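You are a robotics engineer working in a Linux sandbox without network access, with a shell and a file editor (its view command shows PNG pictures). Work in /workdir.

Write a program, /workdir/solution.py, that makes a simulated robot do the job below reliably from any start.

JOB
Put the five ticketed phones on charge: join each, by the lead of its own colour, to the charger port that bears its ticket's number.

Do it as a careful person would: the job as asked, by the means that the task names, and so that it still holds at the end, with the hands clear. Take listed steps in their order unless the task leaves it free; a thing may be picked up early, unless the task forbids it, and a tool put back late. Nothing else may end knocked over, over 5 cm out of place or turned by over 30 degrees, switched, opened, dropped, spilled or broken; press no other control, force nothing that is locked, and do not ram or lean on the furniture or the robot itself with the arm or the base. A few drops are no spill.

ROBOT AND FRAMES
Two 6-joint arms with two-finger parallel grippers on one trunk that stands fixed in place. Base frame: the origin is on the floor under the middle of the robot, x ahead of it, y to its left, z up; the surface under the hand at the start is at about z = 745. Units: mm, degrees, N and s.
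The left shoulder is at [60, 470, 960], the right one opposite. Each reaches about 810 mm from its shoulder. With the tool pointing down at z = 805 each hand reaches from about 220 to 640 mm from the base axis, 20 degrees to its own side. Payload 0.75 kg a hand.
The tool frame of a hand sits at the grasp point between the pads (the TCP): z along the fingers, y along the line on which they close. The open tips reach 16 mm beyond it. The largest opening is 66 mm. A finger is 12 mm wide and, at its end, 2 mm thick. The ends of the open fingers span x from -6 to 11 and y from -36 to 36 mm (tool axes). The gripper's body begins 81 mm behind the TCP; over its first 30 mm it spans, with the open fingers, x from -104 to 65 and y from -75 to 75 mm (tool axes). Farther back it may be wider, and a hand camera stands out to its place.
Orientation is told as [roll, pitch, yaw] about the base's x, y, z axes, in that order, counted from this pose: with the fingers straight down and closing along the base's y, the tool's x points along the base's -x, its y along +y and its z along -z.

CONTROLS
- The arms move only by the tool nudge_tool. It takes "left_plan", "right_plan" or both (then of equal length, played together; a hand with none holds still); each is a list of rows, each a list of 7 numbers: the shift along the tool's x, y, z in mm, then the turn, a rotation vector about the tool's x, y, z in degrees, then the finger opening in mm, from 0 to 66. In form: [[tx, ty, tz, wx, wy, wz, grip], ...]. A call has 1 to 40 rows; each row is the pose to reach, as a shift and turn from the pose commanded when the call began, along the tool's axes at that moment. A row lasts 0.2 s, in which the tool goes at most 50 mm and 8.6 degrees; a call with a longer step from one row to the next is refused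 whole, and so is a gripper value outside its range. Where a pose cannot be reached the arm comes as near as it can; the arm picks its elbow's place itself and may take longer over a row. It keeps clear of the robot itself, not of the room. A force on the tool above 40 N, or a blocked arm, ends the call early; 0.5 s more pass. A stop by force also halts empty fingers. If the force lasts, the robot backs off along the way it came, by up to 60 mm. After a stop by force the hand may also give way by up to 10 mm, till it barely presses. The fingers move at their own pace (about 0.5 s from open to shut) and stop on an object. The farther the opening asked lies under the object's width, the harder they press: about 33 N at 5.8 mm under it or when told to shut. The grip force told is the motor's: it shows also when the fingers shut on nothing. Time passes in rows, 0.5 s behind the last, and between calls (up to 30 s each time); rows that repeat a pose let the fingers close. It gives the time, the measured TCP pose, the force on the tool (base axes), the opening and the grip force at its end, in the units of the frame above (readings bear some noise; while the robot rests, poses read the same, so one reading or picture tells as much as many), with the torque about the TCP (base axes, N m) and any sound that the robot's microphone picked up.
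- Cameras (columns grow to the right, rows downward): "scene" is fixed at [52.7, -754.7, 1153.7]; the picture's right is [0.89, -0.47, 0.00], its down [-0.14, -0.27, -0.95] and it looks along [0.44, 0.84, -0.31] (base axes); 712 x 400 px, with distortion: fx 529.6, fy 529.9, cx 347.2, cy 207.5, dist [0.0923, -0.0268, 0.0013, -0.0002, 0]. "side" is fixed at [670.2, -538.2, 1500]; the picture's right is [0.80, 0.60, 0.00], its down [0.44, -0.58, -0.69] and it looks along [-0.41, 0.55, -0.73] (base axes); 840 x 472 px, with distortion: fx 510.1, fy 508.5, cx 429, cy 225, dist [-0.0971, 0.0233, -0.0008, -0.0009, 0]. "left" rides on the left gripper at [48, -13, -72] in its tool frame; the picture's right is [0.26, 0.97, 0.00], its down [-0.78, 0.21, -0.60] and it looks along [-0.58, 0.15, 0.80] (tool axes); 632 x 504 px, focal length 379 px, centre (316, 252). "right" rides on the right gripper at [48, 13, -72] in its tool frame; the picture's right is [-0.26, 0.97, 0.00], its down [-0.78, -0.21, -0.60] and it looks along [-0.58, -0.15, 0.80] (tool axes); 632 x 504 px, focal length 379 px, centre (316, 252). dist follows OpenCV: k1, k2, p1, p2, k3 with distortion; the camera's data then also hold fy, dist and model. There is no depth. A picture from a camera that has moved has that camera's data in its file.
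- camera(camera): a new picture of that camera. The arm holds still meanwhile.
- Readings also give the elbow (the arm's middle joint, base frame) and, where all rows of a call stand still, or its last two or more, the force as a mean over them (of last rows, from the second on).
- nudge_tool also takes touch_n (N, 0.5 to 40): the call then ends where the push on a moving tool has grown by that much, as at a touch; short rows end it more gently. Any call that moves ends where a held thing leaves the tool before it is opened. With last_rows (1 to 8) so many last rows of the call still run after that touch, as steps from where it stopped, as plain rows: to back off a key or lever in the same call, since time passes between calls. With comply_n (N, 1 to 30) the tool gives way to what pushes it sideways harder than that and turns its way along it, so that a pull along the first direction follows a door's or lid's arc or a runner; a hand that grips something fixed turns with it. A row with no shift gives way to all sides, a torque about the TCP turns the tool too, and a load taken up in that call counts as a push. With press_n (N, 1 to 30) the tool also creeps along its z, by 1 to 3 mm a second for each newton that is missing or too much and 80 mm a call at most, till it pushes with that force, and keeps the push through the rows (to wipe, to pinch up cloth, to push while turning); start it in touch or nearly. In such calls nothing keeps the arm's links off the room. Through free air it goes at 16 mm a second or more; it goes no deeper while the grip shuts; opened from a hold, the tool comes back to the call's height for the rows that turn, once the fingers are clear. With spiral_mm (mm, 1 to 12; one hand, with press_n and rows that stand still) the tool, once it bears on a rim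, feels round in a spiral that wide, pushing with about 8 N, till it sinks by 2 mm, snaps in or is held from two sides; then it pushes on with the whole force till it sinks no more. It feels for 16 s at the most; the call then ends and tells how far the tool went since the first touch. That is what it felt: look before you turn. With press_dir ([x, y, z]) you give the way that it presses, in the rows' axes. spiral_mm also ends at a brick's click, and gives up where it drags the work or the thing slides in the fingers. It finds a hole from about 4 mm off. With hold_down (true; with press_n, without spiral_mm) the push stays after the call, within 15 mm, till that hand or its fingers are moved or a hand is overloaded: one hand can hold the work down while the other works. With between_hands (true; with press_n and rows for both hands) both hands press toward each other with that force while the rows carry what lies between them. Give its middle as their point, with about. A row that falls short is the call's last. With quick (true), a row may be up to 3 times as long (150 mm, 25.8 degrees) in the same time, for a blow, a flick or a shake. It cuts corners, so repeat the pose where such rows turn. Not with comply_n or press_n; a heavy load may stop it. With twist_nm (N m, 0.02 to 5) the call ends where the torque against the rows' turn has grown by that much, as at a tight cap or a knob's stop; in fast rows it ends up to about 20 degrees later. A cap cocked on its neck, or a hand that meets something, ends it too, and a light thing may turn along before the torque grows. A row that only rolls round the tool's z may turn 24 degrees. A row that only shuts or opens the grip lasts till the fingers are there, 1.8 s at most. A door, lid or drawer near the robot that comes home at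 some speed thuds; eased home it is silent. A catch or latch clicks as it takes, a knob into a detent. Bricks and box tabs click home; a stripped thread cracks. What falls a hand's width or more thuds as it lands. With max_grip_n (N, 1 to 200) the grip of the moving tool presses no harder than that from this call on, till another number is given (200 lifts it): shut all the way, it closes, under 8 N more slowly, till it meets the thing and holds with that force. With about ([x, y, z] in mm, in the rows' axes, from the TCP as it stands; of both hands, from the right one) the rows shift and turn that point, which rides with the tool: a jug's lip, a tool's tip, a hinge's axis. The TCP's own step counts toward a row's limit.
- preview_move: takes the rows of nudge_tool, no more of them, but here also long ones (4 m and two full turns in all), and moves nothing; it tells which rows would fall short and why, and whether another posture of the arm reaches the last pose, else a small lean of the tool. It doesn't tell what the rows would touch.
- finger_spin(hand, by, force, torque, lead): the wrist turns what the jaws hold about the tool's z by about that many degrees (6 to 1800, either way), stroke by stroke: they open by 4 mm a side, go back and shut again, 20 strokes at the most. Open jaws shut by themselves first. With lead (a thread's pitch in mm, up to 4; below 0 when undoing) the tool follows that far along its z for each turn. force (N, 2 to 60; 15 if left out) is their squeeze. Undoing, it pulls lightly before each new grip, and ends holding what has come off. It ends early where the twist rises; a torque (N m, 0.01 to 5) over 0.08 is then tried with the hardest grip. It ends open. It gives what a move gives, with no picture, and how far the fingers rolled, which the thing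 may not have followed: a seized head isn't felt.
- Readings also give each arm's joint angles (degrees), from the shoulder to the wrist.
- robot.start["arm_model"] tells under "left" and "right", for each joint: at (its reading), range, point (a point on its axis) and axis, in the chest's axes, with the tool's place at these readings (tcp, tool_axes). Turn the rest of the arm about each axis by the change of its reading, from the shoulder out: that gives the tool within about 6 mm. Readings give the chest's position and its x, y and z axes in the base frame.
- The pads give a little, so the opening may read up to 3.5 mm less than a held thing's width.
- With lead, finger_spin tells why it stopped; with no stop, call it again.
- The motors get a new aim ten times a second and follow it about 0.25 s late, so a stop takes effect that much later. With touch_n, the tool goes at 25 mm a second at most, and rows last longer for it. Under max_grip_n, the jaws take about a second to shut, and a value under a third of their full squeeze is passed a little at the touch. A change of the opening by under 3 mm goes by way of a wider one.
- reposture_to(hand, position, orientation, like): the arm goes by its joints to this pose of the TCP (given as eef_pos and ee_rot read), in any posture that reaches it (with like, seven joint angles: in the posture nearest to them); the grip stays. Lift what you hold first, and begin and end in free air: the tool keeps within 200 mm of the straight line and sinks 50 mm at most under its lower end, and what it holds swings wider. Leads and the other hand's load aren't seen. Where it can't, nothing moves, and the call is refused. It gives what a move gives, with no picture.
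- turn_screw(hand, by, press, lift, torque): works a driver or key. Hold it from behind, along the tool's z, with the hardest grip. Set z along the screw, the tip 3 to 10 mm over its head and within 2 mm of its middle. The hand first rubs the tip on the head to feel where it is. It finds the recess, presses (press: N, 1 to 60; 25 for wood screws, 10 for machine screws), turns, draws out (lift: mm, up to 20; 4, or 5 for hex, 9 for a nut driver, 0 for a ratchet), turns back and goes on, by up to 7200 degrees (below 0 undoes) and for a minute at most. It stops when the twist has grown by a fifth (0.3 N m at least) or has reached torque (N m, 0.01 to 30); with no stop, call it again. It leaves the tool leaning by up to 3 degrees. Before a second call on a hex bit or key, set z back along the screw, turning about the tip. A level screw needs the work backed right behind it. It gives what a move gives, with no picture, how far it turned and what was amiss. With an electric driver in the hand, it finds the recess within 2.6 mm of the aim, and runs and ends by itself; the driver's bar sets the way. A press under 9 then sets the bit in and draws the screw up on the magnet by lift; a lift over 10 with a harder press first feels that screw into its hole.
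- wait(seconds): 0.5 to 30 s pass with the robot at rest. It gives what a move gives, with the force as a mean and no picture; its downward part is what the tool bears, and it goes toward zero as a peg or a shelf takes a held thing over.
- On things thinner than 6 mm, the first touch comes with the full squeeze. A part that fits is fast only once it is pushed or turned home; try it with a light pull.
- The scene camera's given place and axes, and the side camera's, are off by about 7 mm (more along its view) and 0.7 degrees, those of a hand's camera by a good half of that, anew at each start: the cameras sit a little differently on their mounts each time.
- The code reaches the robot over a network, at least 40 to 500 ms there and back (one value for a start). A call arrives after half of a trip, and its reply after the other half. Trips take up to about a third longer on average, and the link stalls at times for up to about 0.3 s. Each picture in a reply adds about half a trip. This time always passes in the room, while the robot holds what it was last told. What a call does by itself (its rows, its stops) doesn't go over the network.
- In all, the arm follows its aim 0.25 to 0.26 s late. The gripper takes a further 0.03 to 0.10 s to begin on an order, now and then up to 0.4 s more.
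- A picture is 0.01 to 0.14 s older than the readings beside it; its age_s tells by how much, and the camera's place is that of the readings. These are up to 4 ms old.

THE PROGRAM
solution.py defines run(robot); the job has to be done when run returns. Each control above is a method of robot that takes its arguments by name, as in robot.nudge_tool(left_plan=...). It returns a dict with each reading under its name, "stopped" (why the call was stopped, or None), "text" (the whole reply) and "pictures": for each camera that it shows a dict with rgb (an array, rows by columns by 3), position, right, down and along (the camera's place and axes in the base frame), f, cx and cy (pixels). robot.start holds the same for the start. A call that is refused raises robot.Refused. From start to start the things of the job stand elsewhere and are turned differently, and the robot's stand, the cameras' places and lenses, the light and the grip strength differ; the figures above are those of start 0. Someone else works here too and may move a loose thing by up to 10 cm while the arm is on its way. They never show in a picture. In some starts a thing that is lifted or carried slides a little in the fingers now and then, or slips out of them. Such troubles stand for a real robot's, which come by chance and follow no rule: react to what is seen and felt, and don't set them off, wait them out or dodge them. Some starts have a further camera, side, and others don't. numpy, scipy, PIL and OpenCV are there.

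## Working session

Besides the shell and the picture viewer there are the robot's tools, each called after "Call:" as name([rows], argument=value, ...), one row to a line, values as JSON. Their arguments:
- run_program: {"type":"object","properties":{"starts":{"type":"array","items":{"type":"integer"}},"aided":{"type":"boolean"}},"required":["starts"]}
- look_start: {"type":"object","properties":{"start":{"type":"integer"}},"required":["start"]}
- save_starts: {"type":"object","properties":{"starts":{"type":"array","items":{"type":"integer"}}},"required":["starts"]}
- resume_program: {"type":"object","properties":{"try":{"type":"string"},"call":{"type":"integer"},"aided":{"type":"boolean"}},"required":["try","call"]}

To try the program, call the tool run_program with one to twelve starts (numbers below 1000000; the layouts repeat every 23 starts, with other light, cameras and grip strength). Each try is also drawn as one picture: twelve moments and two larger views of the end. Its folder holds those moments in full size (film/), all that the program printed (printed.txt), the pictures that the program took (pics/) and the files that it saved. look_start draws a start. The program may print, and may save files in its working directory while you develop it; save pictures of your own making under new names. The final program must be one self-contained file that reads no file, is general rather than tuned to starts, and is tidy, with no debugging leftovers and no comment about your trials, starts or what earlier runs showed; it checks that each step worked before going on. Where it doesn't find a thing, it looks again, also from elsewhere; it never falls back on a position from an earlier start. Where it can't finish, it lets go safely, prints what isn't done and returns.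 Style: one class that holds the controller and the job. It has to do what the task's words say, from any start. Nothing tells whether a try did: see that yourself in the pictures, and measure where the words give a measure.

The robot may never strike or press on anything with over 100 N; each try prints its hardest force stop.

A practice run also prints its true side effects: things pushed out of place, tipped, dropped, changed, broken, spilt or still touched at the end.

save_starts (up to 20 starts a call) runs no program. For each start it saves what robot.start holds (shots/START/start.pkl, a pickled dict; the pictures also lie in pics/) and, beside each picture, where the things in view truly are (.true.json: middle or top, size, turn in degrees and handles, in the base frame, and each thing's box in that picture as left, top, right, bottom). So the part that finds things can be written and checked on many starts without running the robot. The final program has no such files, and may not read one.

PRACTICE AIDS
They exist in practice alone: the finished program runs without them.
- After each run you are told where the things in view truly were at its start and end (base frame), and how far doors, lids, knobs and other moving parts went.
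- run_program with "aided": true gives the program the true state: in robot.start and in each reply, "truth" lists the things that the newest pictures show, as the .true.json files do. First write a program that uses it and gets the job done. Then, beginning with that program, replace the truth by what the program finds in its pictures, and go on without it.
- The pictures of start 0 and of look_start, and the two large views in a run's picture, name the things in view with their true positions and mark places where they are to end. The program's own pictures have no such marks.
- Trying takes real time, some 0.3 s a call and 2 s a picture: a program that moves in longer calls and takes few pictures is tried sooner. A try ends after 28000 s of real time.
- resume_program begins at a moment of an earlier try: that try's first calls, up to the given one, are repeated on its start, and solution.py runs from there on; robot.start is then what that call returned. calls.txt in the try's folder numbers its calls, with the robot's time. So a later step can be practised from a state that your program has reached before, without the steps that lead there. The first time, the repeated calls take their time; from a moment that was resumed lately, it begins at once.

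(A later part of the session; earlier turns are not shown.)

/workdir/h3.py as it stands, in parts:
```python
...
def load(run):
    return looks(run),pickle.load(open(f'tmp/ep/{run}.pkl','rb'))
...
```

```bash
cd /workdir && cat dev.py ed.py off.py g0.py k2.py
```

```text
import pickle, os, time, traceback
np.set_printoptions(suppress=True, linewidth=200, precision=1)
COL = ['purple', 'green', 'blue', 'yellow', 'red']
def say(*a): print(*a, file=open('notes.txt', 'a'))
def fmt(T): return '%s %s' % (T[:3, 3].round(1), Rotation.from_matrix(T[:3, :3] * [-1, 1, -1]).as_euler('xyz', degrees=True).round(1))
def fmp(T): return 'None' if T is None else '%s %s' % (T[:3, 3].round(1), Rotation.from_matrix(T[:3, :3]).as_euler('xyz', degrees=True).round(1))
def nm(p): return '%s %s' % (p.kind, COL[p.lead.number])
class Spy:
    def __init__(s, robot): s.r = robot; s.start = robot.start; s.n = 0; s.truth = {}; s.last = robot.start; s.Refused = robot.Refused; s.c = None; s.tn = {}
    def __getattr__(s, name):
        f = getattr(s.r, name)
        def call(**k):
            rep = f(**k); s.n += 1
            for t in rep.get('truth', []):
                s.truth[t['name']] = t; s.tn[t['name']] = s.n
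                if 'phone' in t['name'] and s.c is None: s.c = round((t['centre'][1] - BAYS[COL.index(t['name'].split()[0])] - 5) / 50) * 50 + 5
            if name != 'camera':
                s.last = rep
                if rep.get('stopped'): say('    STOPPED', s.n, rep['stopped'])
                if 'heard' in rep['text']: say('    heard', s.n, [l for l in rep['text'].split('\n') if 'heard' in l])
            return rep
        return call
class Dev(ChargingJob):
    def save(s, tag):
        d = {k: v for k, v in s.__dict__.items() if k not in ('robot', 'views', 'troubles')}
        pickle.dump((s.robot.n, d), open('ck%04d.pkl' % s.robot.n, 'wb')); say('CK', s.robot.n, 't%.0f' % s.robot.last['time'], tag)
    def follow(s, arm, path):
        q0 = arm.joints
        try: super().follow(arm, path)
        finally: say('  #%d %s t%.0f' % (s.robot.n, arm.name[0], s.robot.last['time']), fmt(s.tool(arm)), 'want', ((path[-1] - q0)[:3] / DEG * 100).round().astype(int), 'miss', ((arm.joints - path[-1]) / DEG * 100).round().astype(int), 'F', arm.force, 'w', arm.width, 'j5 %.0f' % (arm.joints[4] / DEG), s.robot.last['stopped'] or '')
    def trim(s, arm, point, place):
        super().trim(arm, point, place); say('     trim to', np.array(place), 'off', carry(s.tool(arm), point) - place)
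    def sight_rack(s, arm, view):
        a = s.tool(arm); view.n = s.robot.n
        pickle.dump((s.robot.n, s.arms.index(arm) if False else int(arm is s.arms[1]), {k: v for k, v in s.__dict__.items() if k not in ('robot', 'table', 'views', 'troubles')}, {k: t for k, t in s.robot.truth.items() if s.robot.tn[k] == s.robot.n}, s.robot.c), open('looks.pkl', 'ab'))
        n = super().sight_rack(arm, view); d = twist(inverse(a) @ s.tool(arm))
        say('  #%d look %s' % (s.robot.n, arm.name[0]), n, (d[:3] / DEG).round(1), d[3:].round(1)); return n
    def survey(s):
        super().survey()
        for p in s.plugs: say('SURVEY', nm(p), p.hole, fmp(p.pose), true_plug(s, p, 99))
    def take_turn(s, plug):
        super().take_turn(plug); say('TRIED', nm(plug), plug.seated, 't%.0f' % s.robot.last['time'])
    def advance(s, plug, *a):
        s.save('ADVANCE ' + nm(plug))
        if s.robot.last['time'] > s.limit: raise TimeoutError
        try: return super().advance(plug, *a)
        except Exception as e: say('SETBACK', nm(plug), repr(e)); raise
    def find(s, plug):
        super().find(plug); say(' found', nm(plug), fmp(plug.pose), true_plug(s, plug))
    def spot_plug(s, plug):
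        t = time.process_time(); f = super().spot_plug(plug)
        say('   fit', nm(plug), f and '%s q %.2f (%.2f %.2f) m %.2f looks %d' % (fmp(f.pose), f.quality, f.score, f.share, f.merit, f.close_looks), 'cpu %.1f' % (time.process_time() - t))
        return f
    def approach(s, arm, plug, grip):
        g = super().approach(arm, plug, grip); say('   approach', fmp(plug.pose), true_plug(s, plug), 'goal', fmt(g)); return g
    def settle(s, arm, goal, tolerance):
        r = super().settle(arm, goal, tolerance); say('   settled %.1f above' % r); return r
    def draped(s, arm, view):
        r = super().draped(arm, view)
        if r: say('   DRAPED')
        return r
    def recover(s, arm):
        say('   recover', arm.name); super().recover(arm)
    def working_order(s):
        o = super().working_order(); say('ORDER', [nm(p) for p in o]); return o
    def plan_leg(s, plug):
        t = time.process_time(); l = super().plan_leg(plug); say(' leg', l.arm.name, 'direct' if l.direct else 'relay', 'cost %.1f grip %.1f' % (l.cost, l.grip.cost), fmt(l.grip.pose), l.grip.opening, 'body' if l.grip.on_body else 'CABLE', 'cpu %.1f' % (time.process_time() - t)); return l
    def free_spot(s, *a):
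        t = time.process_time(); p = super().free_spot(*a); say(' spot', fmp(p), 'cpu %.1f' % (time.process_time() - t)); return p
    def set_grip(s, arm, width):
        super().set_grip(arm, width); say(' grip', width, '->', arm.width, s.robot.last[arm.name + '_grip_force'], 'F', arm.force)
    def sight_held_plug(s, arm, view):
        ok = super().sight_held_plug(arm, view); p = arm.held
        say(' held', ok, fmt(inverse(p.in_hand)), ok and round(p.fit.share, 2), fmp(s.tool(arm) @ p.in_hand), true_plug(s, p)); return ok
    def send(s, arm, commands):
        try: super().send(arm, commands)
        finally:
            if s.feeding: p = arm.held; say('      #%d tip' % s.robot.n, carry(s.tool(arm), nose_tip(p)) - (0, p.hole, 40), 'F', arm.force, 'M', (arm.torque * 1000).round(), 'e', ((arm.command - arm.joints - s.softness(arm, arm.joints)[0]) / DEG).round(1), 'w', arm.width)
    feeding = False; limit = 1e9
    def feed(s, arm, mouth):
        p = arm.held; a = carry(s.tool(arm), nose_tip(p)) - (0, p.hole, 40); s.feeding = True; n = s.robot.n
        try: d = super().feed(arm, mouth)
        finally: s.feeding = False
        say(' FEED', arm.name, nm(p), mouth - (p.hole, 40), 'from', a, 'to', carry(s.tool(arm), nose_tip(p)) - (0, p.hole, 40), 'SNAP' if s.snapped else 'no', d, 'calls', s.robot.n - n)
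        if s.peek:
            keep = p.in_hand, arm.state, arm.covariance; s.sight_held_plug(arm, s.look(arm)); p.in_hand, arm.state, arm.covariance = keep
        return d
    peek = False
    def inspect(s):
        s.save('INSPECT'); super().inspect(); say('INSPECTED', [nm(p) for p in s.plugs if not p.seated])
def resume(robot, path):
    j = Dev.__new__(Dev); n, d = pickle.load(open(path, 'rb')); j.__dict__.update(d); j.robot = Spy(robot); j.robot.n = n; j.views = []; j.troubles = (RuntimeError, robot.Refused)
    for arm in j.arms:
        if arm.name + '_eef_pos' in robot.start:
            q = arm.joints; j.take_readings(arm, robot.start); arm.command = arm.command + arm.joints - q
    return j
def true_plug(j, plug, age=0):
    name = nm(plug) + ' plug'; t = j.robot.truth.get(name)
    if not t or j.robot.tn[name] < j.robot.n - age: return ''
    a = (t['yaw'] + 90) * DEG; d = (plug.size.body[0] - plug.size.nose[0]) / 2
    return 'TRUE %s yaw %s tilt %s' % ((np.array(t['centre']) - (525, j.robot.c or 0, 745) + (d * np.cos(a), d * np.sin(a), 0)).round(1), t['yaw'] + 90, '%s z%s' % (t.get('tilt'), np.array(t.get('foot_top_z', [0, 0])) - 745))
def sub(p,a,b):
    p='/workdir/'+p; s=open(p).read(); assert s.count(a)==1,(p,s.count(a),a); open(p,'w').write(s.replace(a,b))
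A,B,C,D,E='src/a_head.py','src/b_arm.py','src/c_sight.py','src/d_things.py','src/e_job.py'
import pickle,json,glob,cv2,numpy as np,time,sys
np.set_printoptions(suppress=True,linewidth=190,precision=2)
exec(''.join(open(f).read() for f in sorted(glob.glob('/workdir/src/[a-y]_*.py'))))
def getpic(path):
    c=json.load(open(path[:-4]+'.json')); c['rgb']=cv2.imread(path)[:,:,::-1]; return c
class Fake:
    def __init__(s,st): s.start=pickle.load(open(f'/workdir/shots/{st}/start.pkl','rb'))
    def camera(s,camera): return {'pictures':{camera:getpic(s.path)}}
def replay(job,arm,path):
    job.robot.path=path; v=job.look(arm); v.path=path; return v
from tools import montage,zoom
def dots(im,v,cam,P,col,s=1,r=1):
    for u in project(v,cam,np.array(P,float)):
        if np.abs(u).max()<3000: cv2.circle(im,tuple(int(round(x)) for x in (u+.5)*s-.5),r,col,-1)
    return im
def raw(v,s=1): return cv2.resize(cv2.imread(v.path),None,fx=s,fy=s,interpolation=cv2.INTER_CUBIC)
PAL=np.array([(0,0,0),(200,200,200),(40,80,120),(255,0,255),(0,100,0)],np.uint8)
def looks(run):
    f=open(f'/workdir/runs/{run}/looks.pkl','rb'); L=[]
    while True:
        try: L.append(pickle.load(f))
        except EOFError: break
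    P=sorted(p for p in glob.glob(f'/workdir/runs/{run}/pics/*.png') if not p.split('/')[-1].startswith('000_') and ('left' in p or 'right' in p))
    P.sort(key=lambda p:int(p.split('/')[-1].split('_')[0]))
    P=P[-len(L):] if len(P)>len(L) else P
    return {l[0]:(l,p) for l,p in zip(L,P)}
HUE=[-92,128,-138,45,1]
COL = ['purple', 'green', 'blue', 'yellow', 'red']
def nm(p): return '%s %s' % (p.kind, COL[p.lead.number])
def again(entry, chart=False, rack=True):
    import copy
    (n,a,d,truth,c),p=entry; job=ChargingJob.__new__(ChargingJob); job.__dict__.update(copy.deepcopy(d)); job.table=np.full(MAP_SHAPE,UNSEEN,np.uint8); job.views=[]; job.troubles=(RuntimeError,)
    arm=job.arms[a]; v=job.new_view(arm,getpic(p)); v.path=p; v.rack_points=job.sight_rack(arm,v) if rack else 0; v.camera=job.camera(arm); v.truth=truth; v.c=c; v.n=n
    if chart: job.chart(v)
    return job,arm,v
def truepos(v,plug):
    t=v.truth.get(nm(plug)+' plug')
    if not t: return None
    a=(t['yaw']+90)*DEG; d=(plug.size.body[0]-plug.size.nose[0])/2; up=(t.get('tilt',90)-90)*DEG
    return np.array(t['centre'])-(525,v.c,745)+d*np.array([np.cos(a)*np.cos(up),np.sin(a)*np.cos(up),np.sin(up)]), t['yaw']+90, t.get('tilt',90)-90
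MP=np.array([(200,50,150),(0,200,0),(255,80,0),(0,220,255),(0,0,255),(255,255,255),(180,180,180),(0,0,0)],np.uint8)
def fmp(T): return 'None' if T is None else '%s %s' % (T[:3, 3].round(1), Rotation.from_matrix(T[:3, :3]).as_euler('xyz', degrees=True).round(1))
def outline(im,v,pose,size,s,col=(0,255,255)):
    cam=inverse(pose)@v.camera; e=plug_edges(cam[:3,3],size)
    o=unit(np.cross(e.tangent,e.point-cam[:3,3])); o*=-np.sign((o*e.higher).sum(1,keepdims=True)); P=e.point+o*e.radius[:,None]
    dots(im,v,cam,P[e.shown],col,s); dots(im,v,cam,P[~e.shown],(0,0,255),s); return im
def crop(im,v,P,s,n=400):
    u=project(v,v.camera,np.array([P],float))[0]*s; return cv2.getRectSubPix(im,(n,n),(float(u[0]),float(u[1])))
import sys,glob,cv2,numpy as np,pickle,os
def picmap(run):
    c=f'tmp/pm_{run}.pkl'
    if os.path.exists(c): return pickle.load(open(c,'rb'))
    import off
    m={n:e[1] for n,e in off.looks(run).items()}; pickle.dump(m,open(c,'wb')); return m
def sheet(run,ns,cols=4,w=420,out='tmp/m.png'):
    ims=[]; M=picmap(run)
    for n in ns:
        p=M[n]
        im=cv2.imread(p); im=cv2.resize(im,(w,int(w*im.shape[0]/im.shape[1])),interpolation=cv2.INTER_AREA); cv2.putText(im,f'{n}{p.split("_")[-1][0]}',(5,20),0,0.7,(0,255,255),2); ims.append(im)
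    while len(ims)%cols: ims.append(0*ims[0])
    cv2.imwrite(out,np.vstack([np.hstack(ims[i:i+cols]) for i in range(0,len(ims),cols)]))
if __name__=='__main__':
    run=sys.argv[1]; ns=[]
    if os.path.exists('tmp/m.png'): os.remove('tmp/m.png')
    for a in sys.argv[2:]:
        if '-' in a: lo,hi=map(int,a.split('-')); ns+=[n for n in picmap(run) if lo<=n<=hi]
        else: ns.append(int(a))
    cols=2 if len(ns)<=4 else 3 if len(ns)<=9 else 4
    sheet(run,ns,cols,{2:560,3:440,4:360}[cols]); print(ns)
from off import *
def ck(run,n):
    j=ChargingJob.__new__(ChargingJob); _,d=pickle.load(open(f'runs/{run}/ck{n:04d}.pkl','rb')); j.__dict__.update(d); j.views=[]; j.troubles=(RuntimeError,); return j
if __name__=='__main__':
    j=ck('017_start11',188); a=j.arms[0]
    print(a.joints/DEG,a.limits/DEG,j.spare_reach(a,j.tool(a)),j.spare_reach(a,raised(j.tool(a))),j.tool(a))
    for e in (0,5,10,15,20,25,30):
        q=a.joints.copy(); q[2]=e*DEG; q0=a.joints; a.joints=q; print(e,j.spare_reach(a,j.tool(a))); a.joints=q0
    for e in range(30,181,10):
        q=a.joints.copy(); q[2]=e*DEG; q0=a.joints; a.joints=q; print(e,j.spare_reach(a,j.tool(a))); a.joints=q0
```

View /workdir/start0/pics/000_side.png

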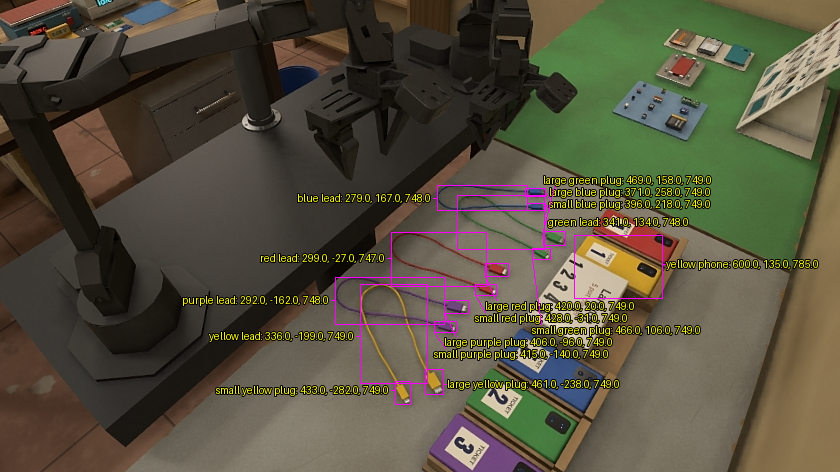

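```bash
cd /workdir && for s in 11 9; do echo == $s; grep -E "ORDER|SETBACK|TRIED| leg | spot |INSPECTED|heard" runs/017_start$s/notes.txt | cut -c1-170 | head -70; done
```

```text
== 11
ORDER ['large red', 'small red', 'small purple', 'large purple', 'small green', 'large green', 'large yellow', 'small yellow', 'small blue', 'large blue']
 leg left direct cost 0.1 grip 0.1 [-17.4   0.   16.3] [  0. -33.   0.] 30.789765487294254 body cpu 0.1
    heard 62 ['heard: snap']
TRIED large red True t119
 leg left direct cost 0.1 grip 0.1 [-17.7   0.   16.8] [  0. -33.   0.] 26.34907636470754 body cpu 0.1
    heard 95 ['heard: snap']
TRIED small red True t170
 leg right direct cost 0.1 grip 0.1 [-17.8   0.   16.9] [  0. -33.   0.] 26.232045338687172 body cpu 0.2
    heard 135 ['heard: snap']
TRIED small purple True t230
 leg right relay cost 4.6 grip 0.1 [-17.4   0.   16.4] [  0. -33.   0.] 30.728827474594354 body cpu 0.1
 spot [-115.  -10.    0.] [ 0.   0.  51.9] cpu 0.1
 spot [-175.  -30.    0.] [ 0.   0.  45.9] cpu 0.1
TRIED large purple False t272
 leg left direct cost 0.6 grip 0.6 [-13.    0.   16.1] [  0. -18.   0.] 30.727065913351417 body cpu 0.3
SETBACK large purple RuntimeError('the left hand cannot reach that far')
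 spot [-125.  -10.    0.] [ 0.  0. 60.] cpu 0.1
TRIED large purple False t308
 leg left direct cost 1.0 grip 1.0 [-10.    0.   16.1] [  0. -18.   0.] 30.72255935422092 body cpu 0.4
SETBACK large purple RuntimeError('the fingers came down on something')
TRIED large purple False t334
SETBACK large purple RuntimeError('the left hand cannot reach that far')
TRIED large purple False t336
SETBACK large purple RuntimeError('the left hand cannot reach that far')
TRIED large purple False t337
SETBACK large purple RuntimeError('the left hand cannot reach that far')
TRIED large purple False t338
SETBACK large purple RuntimeError('the left hand cannot reach that far')
TRIED large purple False t340
SETBACK small green RuntimeError('the left hand cannot reach that far')
TRIED small green False t341
SETBACK small green RuntimeError('the left hand cannot reach that far')
TRIED small green False t342
SETBACK small green RuntimeError('the left hand cannot reach that far')
TRIED small green False t344
SETBACK small green RuntimeError('the left hand cannot reach that far')
TRIED small green False t345
SETBACK small green RuntimeError('the left hand cannot reach that far')
TRIED small green False t346
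SETBACK small green RuntimeError('the left hand cannot reach that far')
TRIED small green False t348
SETBACK small green RuntimeError('the left hand cannot reach that far')
TRIED small green False t349
SETBACK large green RuntimeError('the left hand cannot reach that far')
TRIED large green False t350
SETBACK large green RuntimeError('the left hand cannot reach that far')
TRIED large green False t351
SETBACK large green RuntimeError('the left hand cannot reach that far')
TRIED large green False t353
SETBACK large green RuntimeError('the left hand cannot reach that far')
TRIED large green False t354
SETBACK large green RuntimeError('the left hand cannot reach that far')
TRIED large green False t355
SETBACK large green RuntimeError('the left hand cannot reach that far')
TRIED large green False t356
SETBACK large green RuntimeError('the left hand cannot reach that far')
TRIED large green False t358
SETBACK large yellow RuntimeError('the left hand cannot reach that far')
TRIED large yellow False t359
SETBACK large yellow RuntimeError('the left hand cannot reach that far')
TRIED large yellow False t360
SETBACK large yellow RuntimeError('the left hand cannot reach that far')
TRIED large yellow False t362
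SETBACK large yellow RuntimeError('the left hand cannot reach that far')
TRIED large yellow False t363
SETBACK large yellow RuntimeError('the left hand cannot reach that far')
TRIED large yellow False t364
SETBACK large yellow RuntimeError('the left hand cannot reach that far')
TRIED large yellow False t365
SETBACK large yellow RuntimeError('the left hand cannot reach that far')
== 9
ORDER ['large red', 'small red', 'large purple', 'small purple', 'small green', 'large green', 'small blue', 'large blue', 'large yellow', 'small yellow']
 leg left direct cost 0.1 grip 0.1 [-17.4   0.   16.4] [  0. -33.   0.] 30.769165446507962 body cpu 0.1
    heard 69 ['heard: snap']
TRIED large red True t125
 leg left direct cost 6.3 grip 6.3 [-12.3   0.   16.9] [  0. -25.   0.] 20.273239292177703 body cpu 0.2
 leg left direct cost 5.7 grip 5.7 [-12.3   0.   16.9] [  0. -25.   0.] 20.273239292177703 body cpu 0.2
    heard 108 ['heard: snap']
TRIED small red True t184
 leg left direct cost 1.2 grip 1.2 [-23.9   0.   16.4] [  0. -33.   0.] 24.741865253937487 body cpu 0.2
    heard 149 ['heard: snap']
TRIED large purple True t243
 leg right direct cost 0.1 grip 0.1 [-17.8   0.   16.9] [  0. -33.   0.] 26.24287863742712 body cpu 0.1
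    heard 190 ['heard: snap']
TRIED small purple True t308
 leg left relay cost 4.6 grip 0.1 [-17.8   0.   17. ] [  0. -33.   0.] 26.210731731760532 body cpu 0.2
 spot [-105. -150.    0.] [  0.   0. -60.] cpu 0.1
 spot [-155. -100.    0.] [  0.    0.  -51.4] cpu 0.1
TRIED small green False t356
 leg right direct cost 0.6 grip 0.6 [-13.2   0.   16.6] [  0. -18.   0.] 26.209852168828967 body cpu 0.2
SETBACK small green RuntimeError('the right hand cannot reach that far')
TRIED small green False t364
 leg right direct cost 1.1 grip 1.1 [-13.2   0.   16.6] [  0. -18.   0.] 26.225440318725482 body cpu 0.3
SETBACK small green RuntimeError('the right hand cannot reach that far')
TRIED small green False t370
 leg right direct cost 0.9 grip 0.9 [-13.2   0.   16.6] [  0. -18.   0.] 26.214180199534326 body cpu 0.4
SETBACK small green RuntimeError('the right hand cannot reach that far')
TRIED small green False t376
 leg right direct cost 1.7 grip 1.7 [-10.2   0.   16.6] [  0. -18.   0.] 20.22732901272128 body cpu 0.3
SETBACK small green RuntimeError('the right hand cannot reach that far')
TRIED small green False t382
 leg right direct cost 0.6 grip 0.6 [-13.2   0.   16.6] [  0. -18.   0.] 26.21354262365201 body cpu 0.1
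SETBACK small green RuntimeError('the right hand cannot reach that far')
TRIED small green False t387
 leg right direct cost 1.2 grip 1.2 [-13.2   0.   16.6] [  0. -18.   0.] 26.21267287981248 body cpu 0.3
SETBACK small green RuntimeError('the right hand cannot reach that far')
TRIED small green False t393
 leg left direct cost 0.1 grip 0.1 [-17.4   0.   16.4] [  0. -33.   0.] 30.770518381163306 body cpu 0.2
    heard 280 ['heard: snap']
TRIED large green True t461
 leg left relay cost 4.6 grip 0.1 [-17.8   0.   17. ] [  0. -33.   0.] 26.200517698761377 body cpu 0.1
 spot [-195. -120.    0.] [  0.   0. -60.] cpu 0.4
 spot [-205. -100.    0.] [  0.   0. -60.] cpu 0.2
TRIED small blue False t508
 leg right direct cost 0.1 grip 0.1 [-17.8   0.   16.9] [  0. -33.   0.] 26.228719372417792 body cpu 0.2
    heard 344 ['heard: snap']
TRIED small blue True t574
 leg left direct cost 0.6 grip 0.4 [-20.9   0.   16.4] [  0. -33.   0.] 30.762335933031153 body cpu 0.1
    heard 391 ['heard: snap']
TRIED large blue True t645
 leg right relay cost 4.9 grip 0.3 [-15.    0.   16.3] [  0. -25.   0.] 30.766789059061807 body cpu 0.1
 spot [-185.  -20.    0.] [ 0.  0. 60.] cpu 0.0
 spot [-185.  -20.    0.] [ 0.  0. 60.] cpu 0.1
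TRIED large yellow False t694
 leg left direct cost 0.3 grip 0.3 [-15.    0.   16.3] [  0. -25.   0.] 30.781365815908565 body cpu 0.2
    heard 451 ['heard: snap']
TRIED large yellow True t754
 leg right relay cost 11.8 grip 7.3 [-17.8   0.   16.9] [  0. -33.   0.] 26.226041370592768 body cpu 0.1
 leg right relay cost 7.3 grip 2.8 [-17.8   0.   16.9] [  0. -33.   0.] 26.226041370592768 body cpu 0.1
 spot [-185.  -30.    0.] [ 0.   0.  18.9] cpu 0.0
 spot [-175.  -10.    0.] [ 0.   0.  22.8] cpu 0.0
TRIED small yellow False t797
 leg left direct cost 0.6 grip 0.6 [-17.7   0.   16.9] [  0. -33.   0.] 20.317966151174154 body cpu 0.2
SETBACK small yellow RuntimeError('the fingers came down on something')
TRIED small yellow False t823
 leg left direct cost 5.7 grip 5.7 [-12.3   0.   16.9] [  0. -25.   0.] 26.22923550142533 body cpu 0.1
 leg left direct cost 4.5 grip 4.5 [-10.2   0.   16.6] [  0. -18.   0.] 26.22923550142533 body cpu 0.1
 spot [-225.  -10.    0.] [ 0.   0.  43.9] cpu 0.0
TRIED small yellow False t859
 leg left direct cost 0.5 grip 0.5 [-15.3   0.   16.9] [  0. -25.   0.] 26.211552426274107 body cpu 0.1
    heard 568 ['heard: snap']
```

```bash
cd /workdir && grep -c CABLE runs/017_start*/notes.txt; ls shots | tr '\n' ' '; python - <<'E'
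import json,glob,numpy as np
for s in range(23):
    seen={}
    for f in glob.glob(f'shots/{s}/pics/*.true.json')+glob.glob(f'shots/{s}/*.true.json'):
        d=json.load(open(f))
        d=d if isinstance(d,list) else d.get('things',d)
        for t in d: seen[t['name']]=t
    if s==0: print(list(seen))
    c=[t['centre'][1]-220 for n,t in seen.items() if n=='red phone']
    print(s,c,[(n,t.get('centre'),t.get('size')) for n,t in seen.items() if not any(k in n for k in('plug','lead','phone'))])
E
```

```text
runs/017_start0/notes.txt:1
runs/017_start1/notes.txt:0
runs/017_start10/notes.txt:0
runs/017_start11/notes.txt:0
runs/017_start2/notes.txt:0
runs/017_start3/notes.txt:0
runs/017_start4/notes.txt:3
runs/017_start5/notes.txt:0
runs/017_start6/notes.txt:5
runs/017_start7/notes.txt:0
runs/017_start8/notes.txt:0
runs/017_start9/notes.txt:5
0 1 10 11 12 13 14 15 16 17 18 19 2 20 21 22 3 4 5 6 7 8 9 ['red lead', 'large red plug', 'small red plug', 'yellow lead', 'large yellow plug', 'small yellow plug', 'blue lead', 'large blue plug', 'small blue plug', 'green lead', 'large green plug', 'small green plug', 'purple lead', 'large purple plug', 'small purple plug', 'yellow phone']
0 [] []
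1 [] []
2 [] []
3 [] []
4 [] []
5 [] []
6 [] []
7 [] []
8 [] []
9 [] []
10 [] []
11 [] []
12 [] []
13 [] []
14 [] []
15 [] []
16 [] []
17 [] []
18 [105.0] []
19 [] []
20 [] []
21 [] []
22 [] []
```

```bash
cd /workdir && for s in 0 4 6 9; do echo == $s; grep -E "ORDER|SETBACK|TRIED| leg | spot | found |INSPECTED|heard" runs/017_start$s/notes.txt | cut -c1-150 | grep -B1 -A4 CABLE | head -60; done; python - <<'E'
import cv2,numpy as np,glob
ims=[]
for s in (0,1,10,2,4,13):
    f=glob.glob(f'shots/{s}/pics/*scene.png')[0]; ims.append(cv2.imread(f))
cv2.imwrite('tmp/m.png',np.vstack([np.hstack(ims[i:i+2]) for i in (0,2,4)]))
E
```

```text
== 0
 found small purple [-175.6 -104.4    3.5] [   0.    -0.7 -106.9] TRUE [-176.6 -104.4    4. ] yaw 253.0 tilt 90 z[0. 8.]
 leg right relay cost 6.8 grip 3.8 [-88.   -7.4  13. ] [0.  0.  6.4] 15 CABLE cpu 0.1
 leg right direct cost 5.3 grip 5.3 [-15.3   0.   16.9] [  0. -25.   0.] 26.202864285978023 body cpu 0.2
    heard 825 ['heard: snap']
INSPECTED []
TRIED small purple True t1528
== 4
 found large purple [-105.4 -156.6    4.7] [  0.2  -0.5 -90.1] TRUE [-106.  -156.4    4. ] yaw -90.0 tilt 90 z[0. 9.]
 leg right relay cost 7.1 grip 2.6 [-34.9  -0.3  12.5] [0.  0.  3.2] 15 CABLE cpu 0.1
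 leg right relay cost 6.0 grip 1.5 [-23.9   0.   16.4] [  0. -33.   0.] 30.721005727295314 body cpu 0.1
 spot [-115. -100.    0.] [  0.   0. -60.] cpu 0.1
SETBACK large purple RuntimeError('the right hand cannot reach that far')
TRIED large purple False t676
 found large purple [-105.2 -156.4    4.4] [ -0.   -0.4 -90. ] TRUE [-106.  -156.4    4. ] yaw -90.0 tilt 90 z[0. 9.]
 leg left relay cost 6.9 grip 3.9 [-91.4   6.4  14.9] [  0.  -25.   -9.5] 15 CABLE cpu 0.2
 leg right relay cost 6.0 grip 1.5 [-26.9   0.   16.4] [  0. -33.   0.] 24.704531528571444 body cpu 0.2
 spot [-115. -100.    0.] [  0.   0. -60.] cpu 0.1
SETBACK large purple RuntimeError('the right hand cannot reach that far')
TRIED large purple False t690
 found large purple [-105.3 -156.8    4.5] [  0.1  -1.  -90.6] TRUE [-106.  -156.4    4. ] yaw -90.0 tilt 90 z[0. 9.]
 leg left relay cost 7.1 grip 4.1 [-81.8   3.8  14.9] [  0.  -25.   -6.4] 15 CABLE cpu 0.3
 leg right relay cost 6.0 grip 1.5 [-21.5   0.   16.4] [  0. -25.   0.] 30.709038102243916 body cpu 0.1
 spot [-115. -100.    0.] [  0.   0. -60.] cpu 0.1
    heard 422 ['heard: snap']
TRIED large purple True t759
== 6
 found large yellow [ -30.8 -323.7    3.6] [  0.5   0.  -56.9] TRUE [ -31.4 -324.1    4. ] yaw -57.0 tilt 90 z[0. 9.]
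 leg right relay cost 18.6 grip 14.1 [-119.6   -7.8   12.5] [ 0.   0.  15.9] 15 CABLE cpu 0.1
 leg right relay cost 16.7 grip 12.2 [-128.9  -11.    12.5] [ 0.   0.  15.9] 15 CABLE cpu 0.1
SETBACK large yellow RuntimeError('the fingers did not close on it alone')
TRIED large yellow False t748
 found large yellow [ -29.4 -322.3    5.2] [  0.3   1.  -50.7] TRUE [ -29.6 -322.5    4. ] yaw -50.0 tilt 90 z[0. 9.]
 leg right relay cost 12.7 grip 8.2 [-130.8   -0.7   12.5] [0.  0.  3.2] 15 CABLE cpu 0.1
 leg right relay cost 17.9 grip 13.4 [-36.7  -2.6  14.9] [  0.  -25.   12.7] 15 CABLE cpu 0.1
 spot [-115. -300.    0.] [  0.    0.  -44.4] cpu 0.1
TRIED large yellow False t788
 found large yellow [-101.5 -316.3    3.2] [  0.4   0.5 -62.8] TRUE [-102.2 -316.5    5. ] yaw -63.0 tilt 90 z[0. 9.]
 leg right relay cost 8.9 grip 2.4 [-24.5   0.   16.4] [  0. -25.   0.] 24.740737069086393 body cpu 0.1
--
 found large yellow [-128.2  135.9    7.9] [90.7 13.9 90.9] TRUE [-137.4  128.    10. ] yaw 180.0 tilt 75 z[-2. 23.]
 leg left relay cost 8.4 grip 5.4 [-35.5  -3.1   8.2] [ 0.   0.  12.7] 15 CABLE cpu 0.2
 leg left relay cost 5.8 grip 2.8 [-22.8   0.   12.6] [  0. -25.   0.] 22.92085598242724 body cpu 0.2
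 spot [-105.  280.    0.] [ 0.  0. 60.] cpu 0.1
SETBACK large yellow RuntimeError('something else came up with it')
 spot [-145.  170.    0.] [ 0.  0. 60.] cpu 0.1
== 9
 found small green [-131.8  -80.5    7.1] [  0.7  -9.2 -80.8] TRUE [-130.9  -80.5    4. ] yaw -76.0 tilt 90 z[0. 8.]
 leg right relay cost 11.5 grip 8.5 [-28.   -0.3  13. ] [0.  0.  3.2] 15 CABLE cpu 0.2
 leg right relay cost 10.0 grip 7.0 [-53.   -1.7  13. ] [ 0.  0. -0.] 15 CABLE cpu 0.2
SETBACK small green RuntimeError('the fingers did not close on it alone')
TRIED small green False t983
 found small green [-125.   -81.2    4.9] [  0.2  -3.4 -82.2] TRUE [-124.8  -81.7    4. ] yaw -82.0 tilt 90 z[0. 8.]
 leg right relay cost 7.5 grip 4.5 [-48.1  -1.1  13. ] [ 0.   0.  -6.4] 15 CABLE cpu 0.4
 leg right relay cost 5.6 grip 2.6 [-47.9  -1.4  13. ] [ 0.  0. -0.] 15 CABLE cpu 0.2
SETBACK small green RuntimeError('the right hand cannot reach that far')
 spot [-185. -110.    0.] [  0.   0. -60.] cpu 0.1
    heard 609 ['heard: pop, pop']
INSPECTED ['small green', 'large yellow', 'small yellow']
--
 found small green [ -91.5 -107.1    4.5] [  0.2  -1.3 -76.4] TRUE [ -92.9 -107.5    8. ] yaw -76.0 tilt 92 z[ 3. 12.]
 leg right relay cost 6.5 grip 3.5 [-27.8   0.3  13. ] [ 0.   0.  -3.2] 15 CABLE cpu 0.1
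 leg right relay cost 7.5 grip 4.5 [-26.    0.   14.5] [  0.   0. 180.] 20.2210611967854 body cpu 0.1
 spot [ -85. -230.    0.] [  0.   0. -60.] cpu 0.1
 spot [ -85. -220.    0.] [  0.   0. -60.] cpu 0.1
SETBACK small green RuntimeError('the right hand was stopped: stopped in row 8 (right hand): the held thing left the tool; the commanded pose is now t
```

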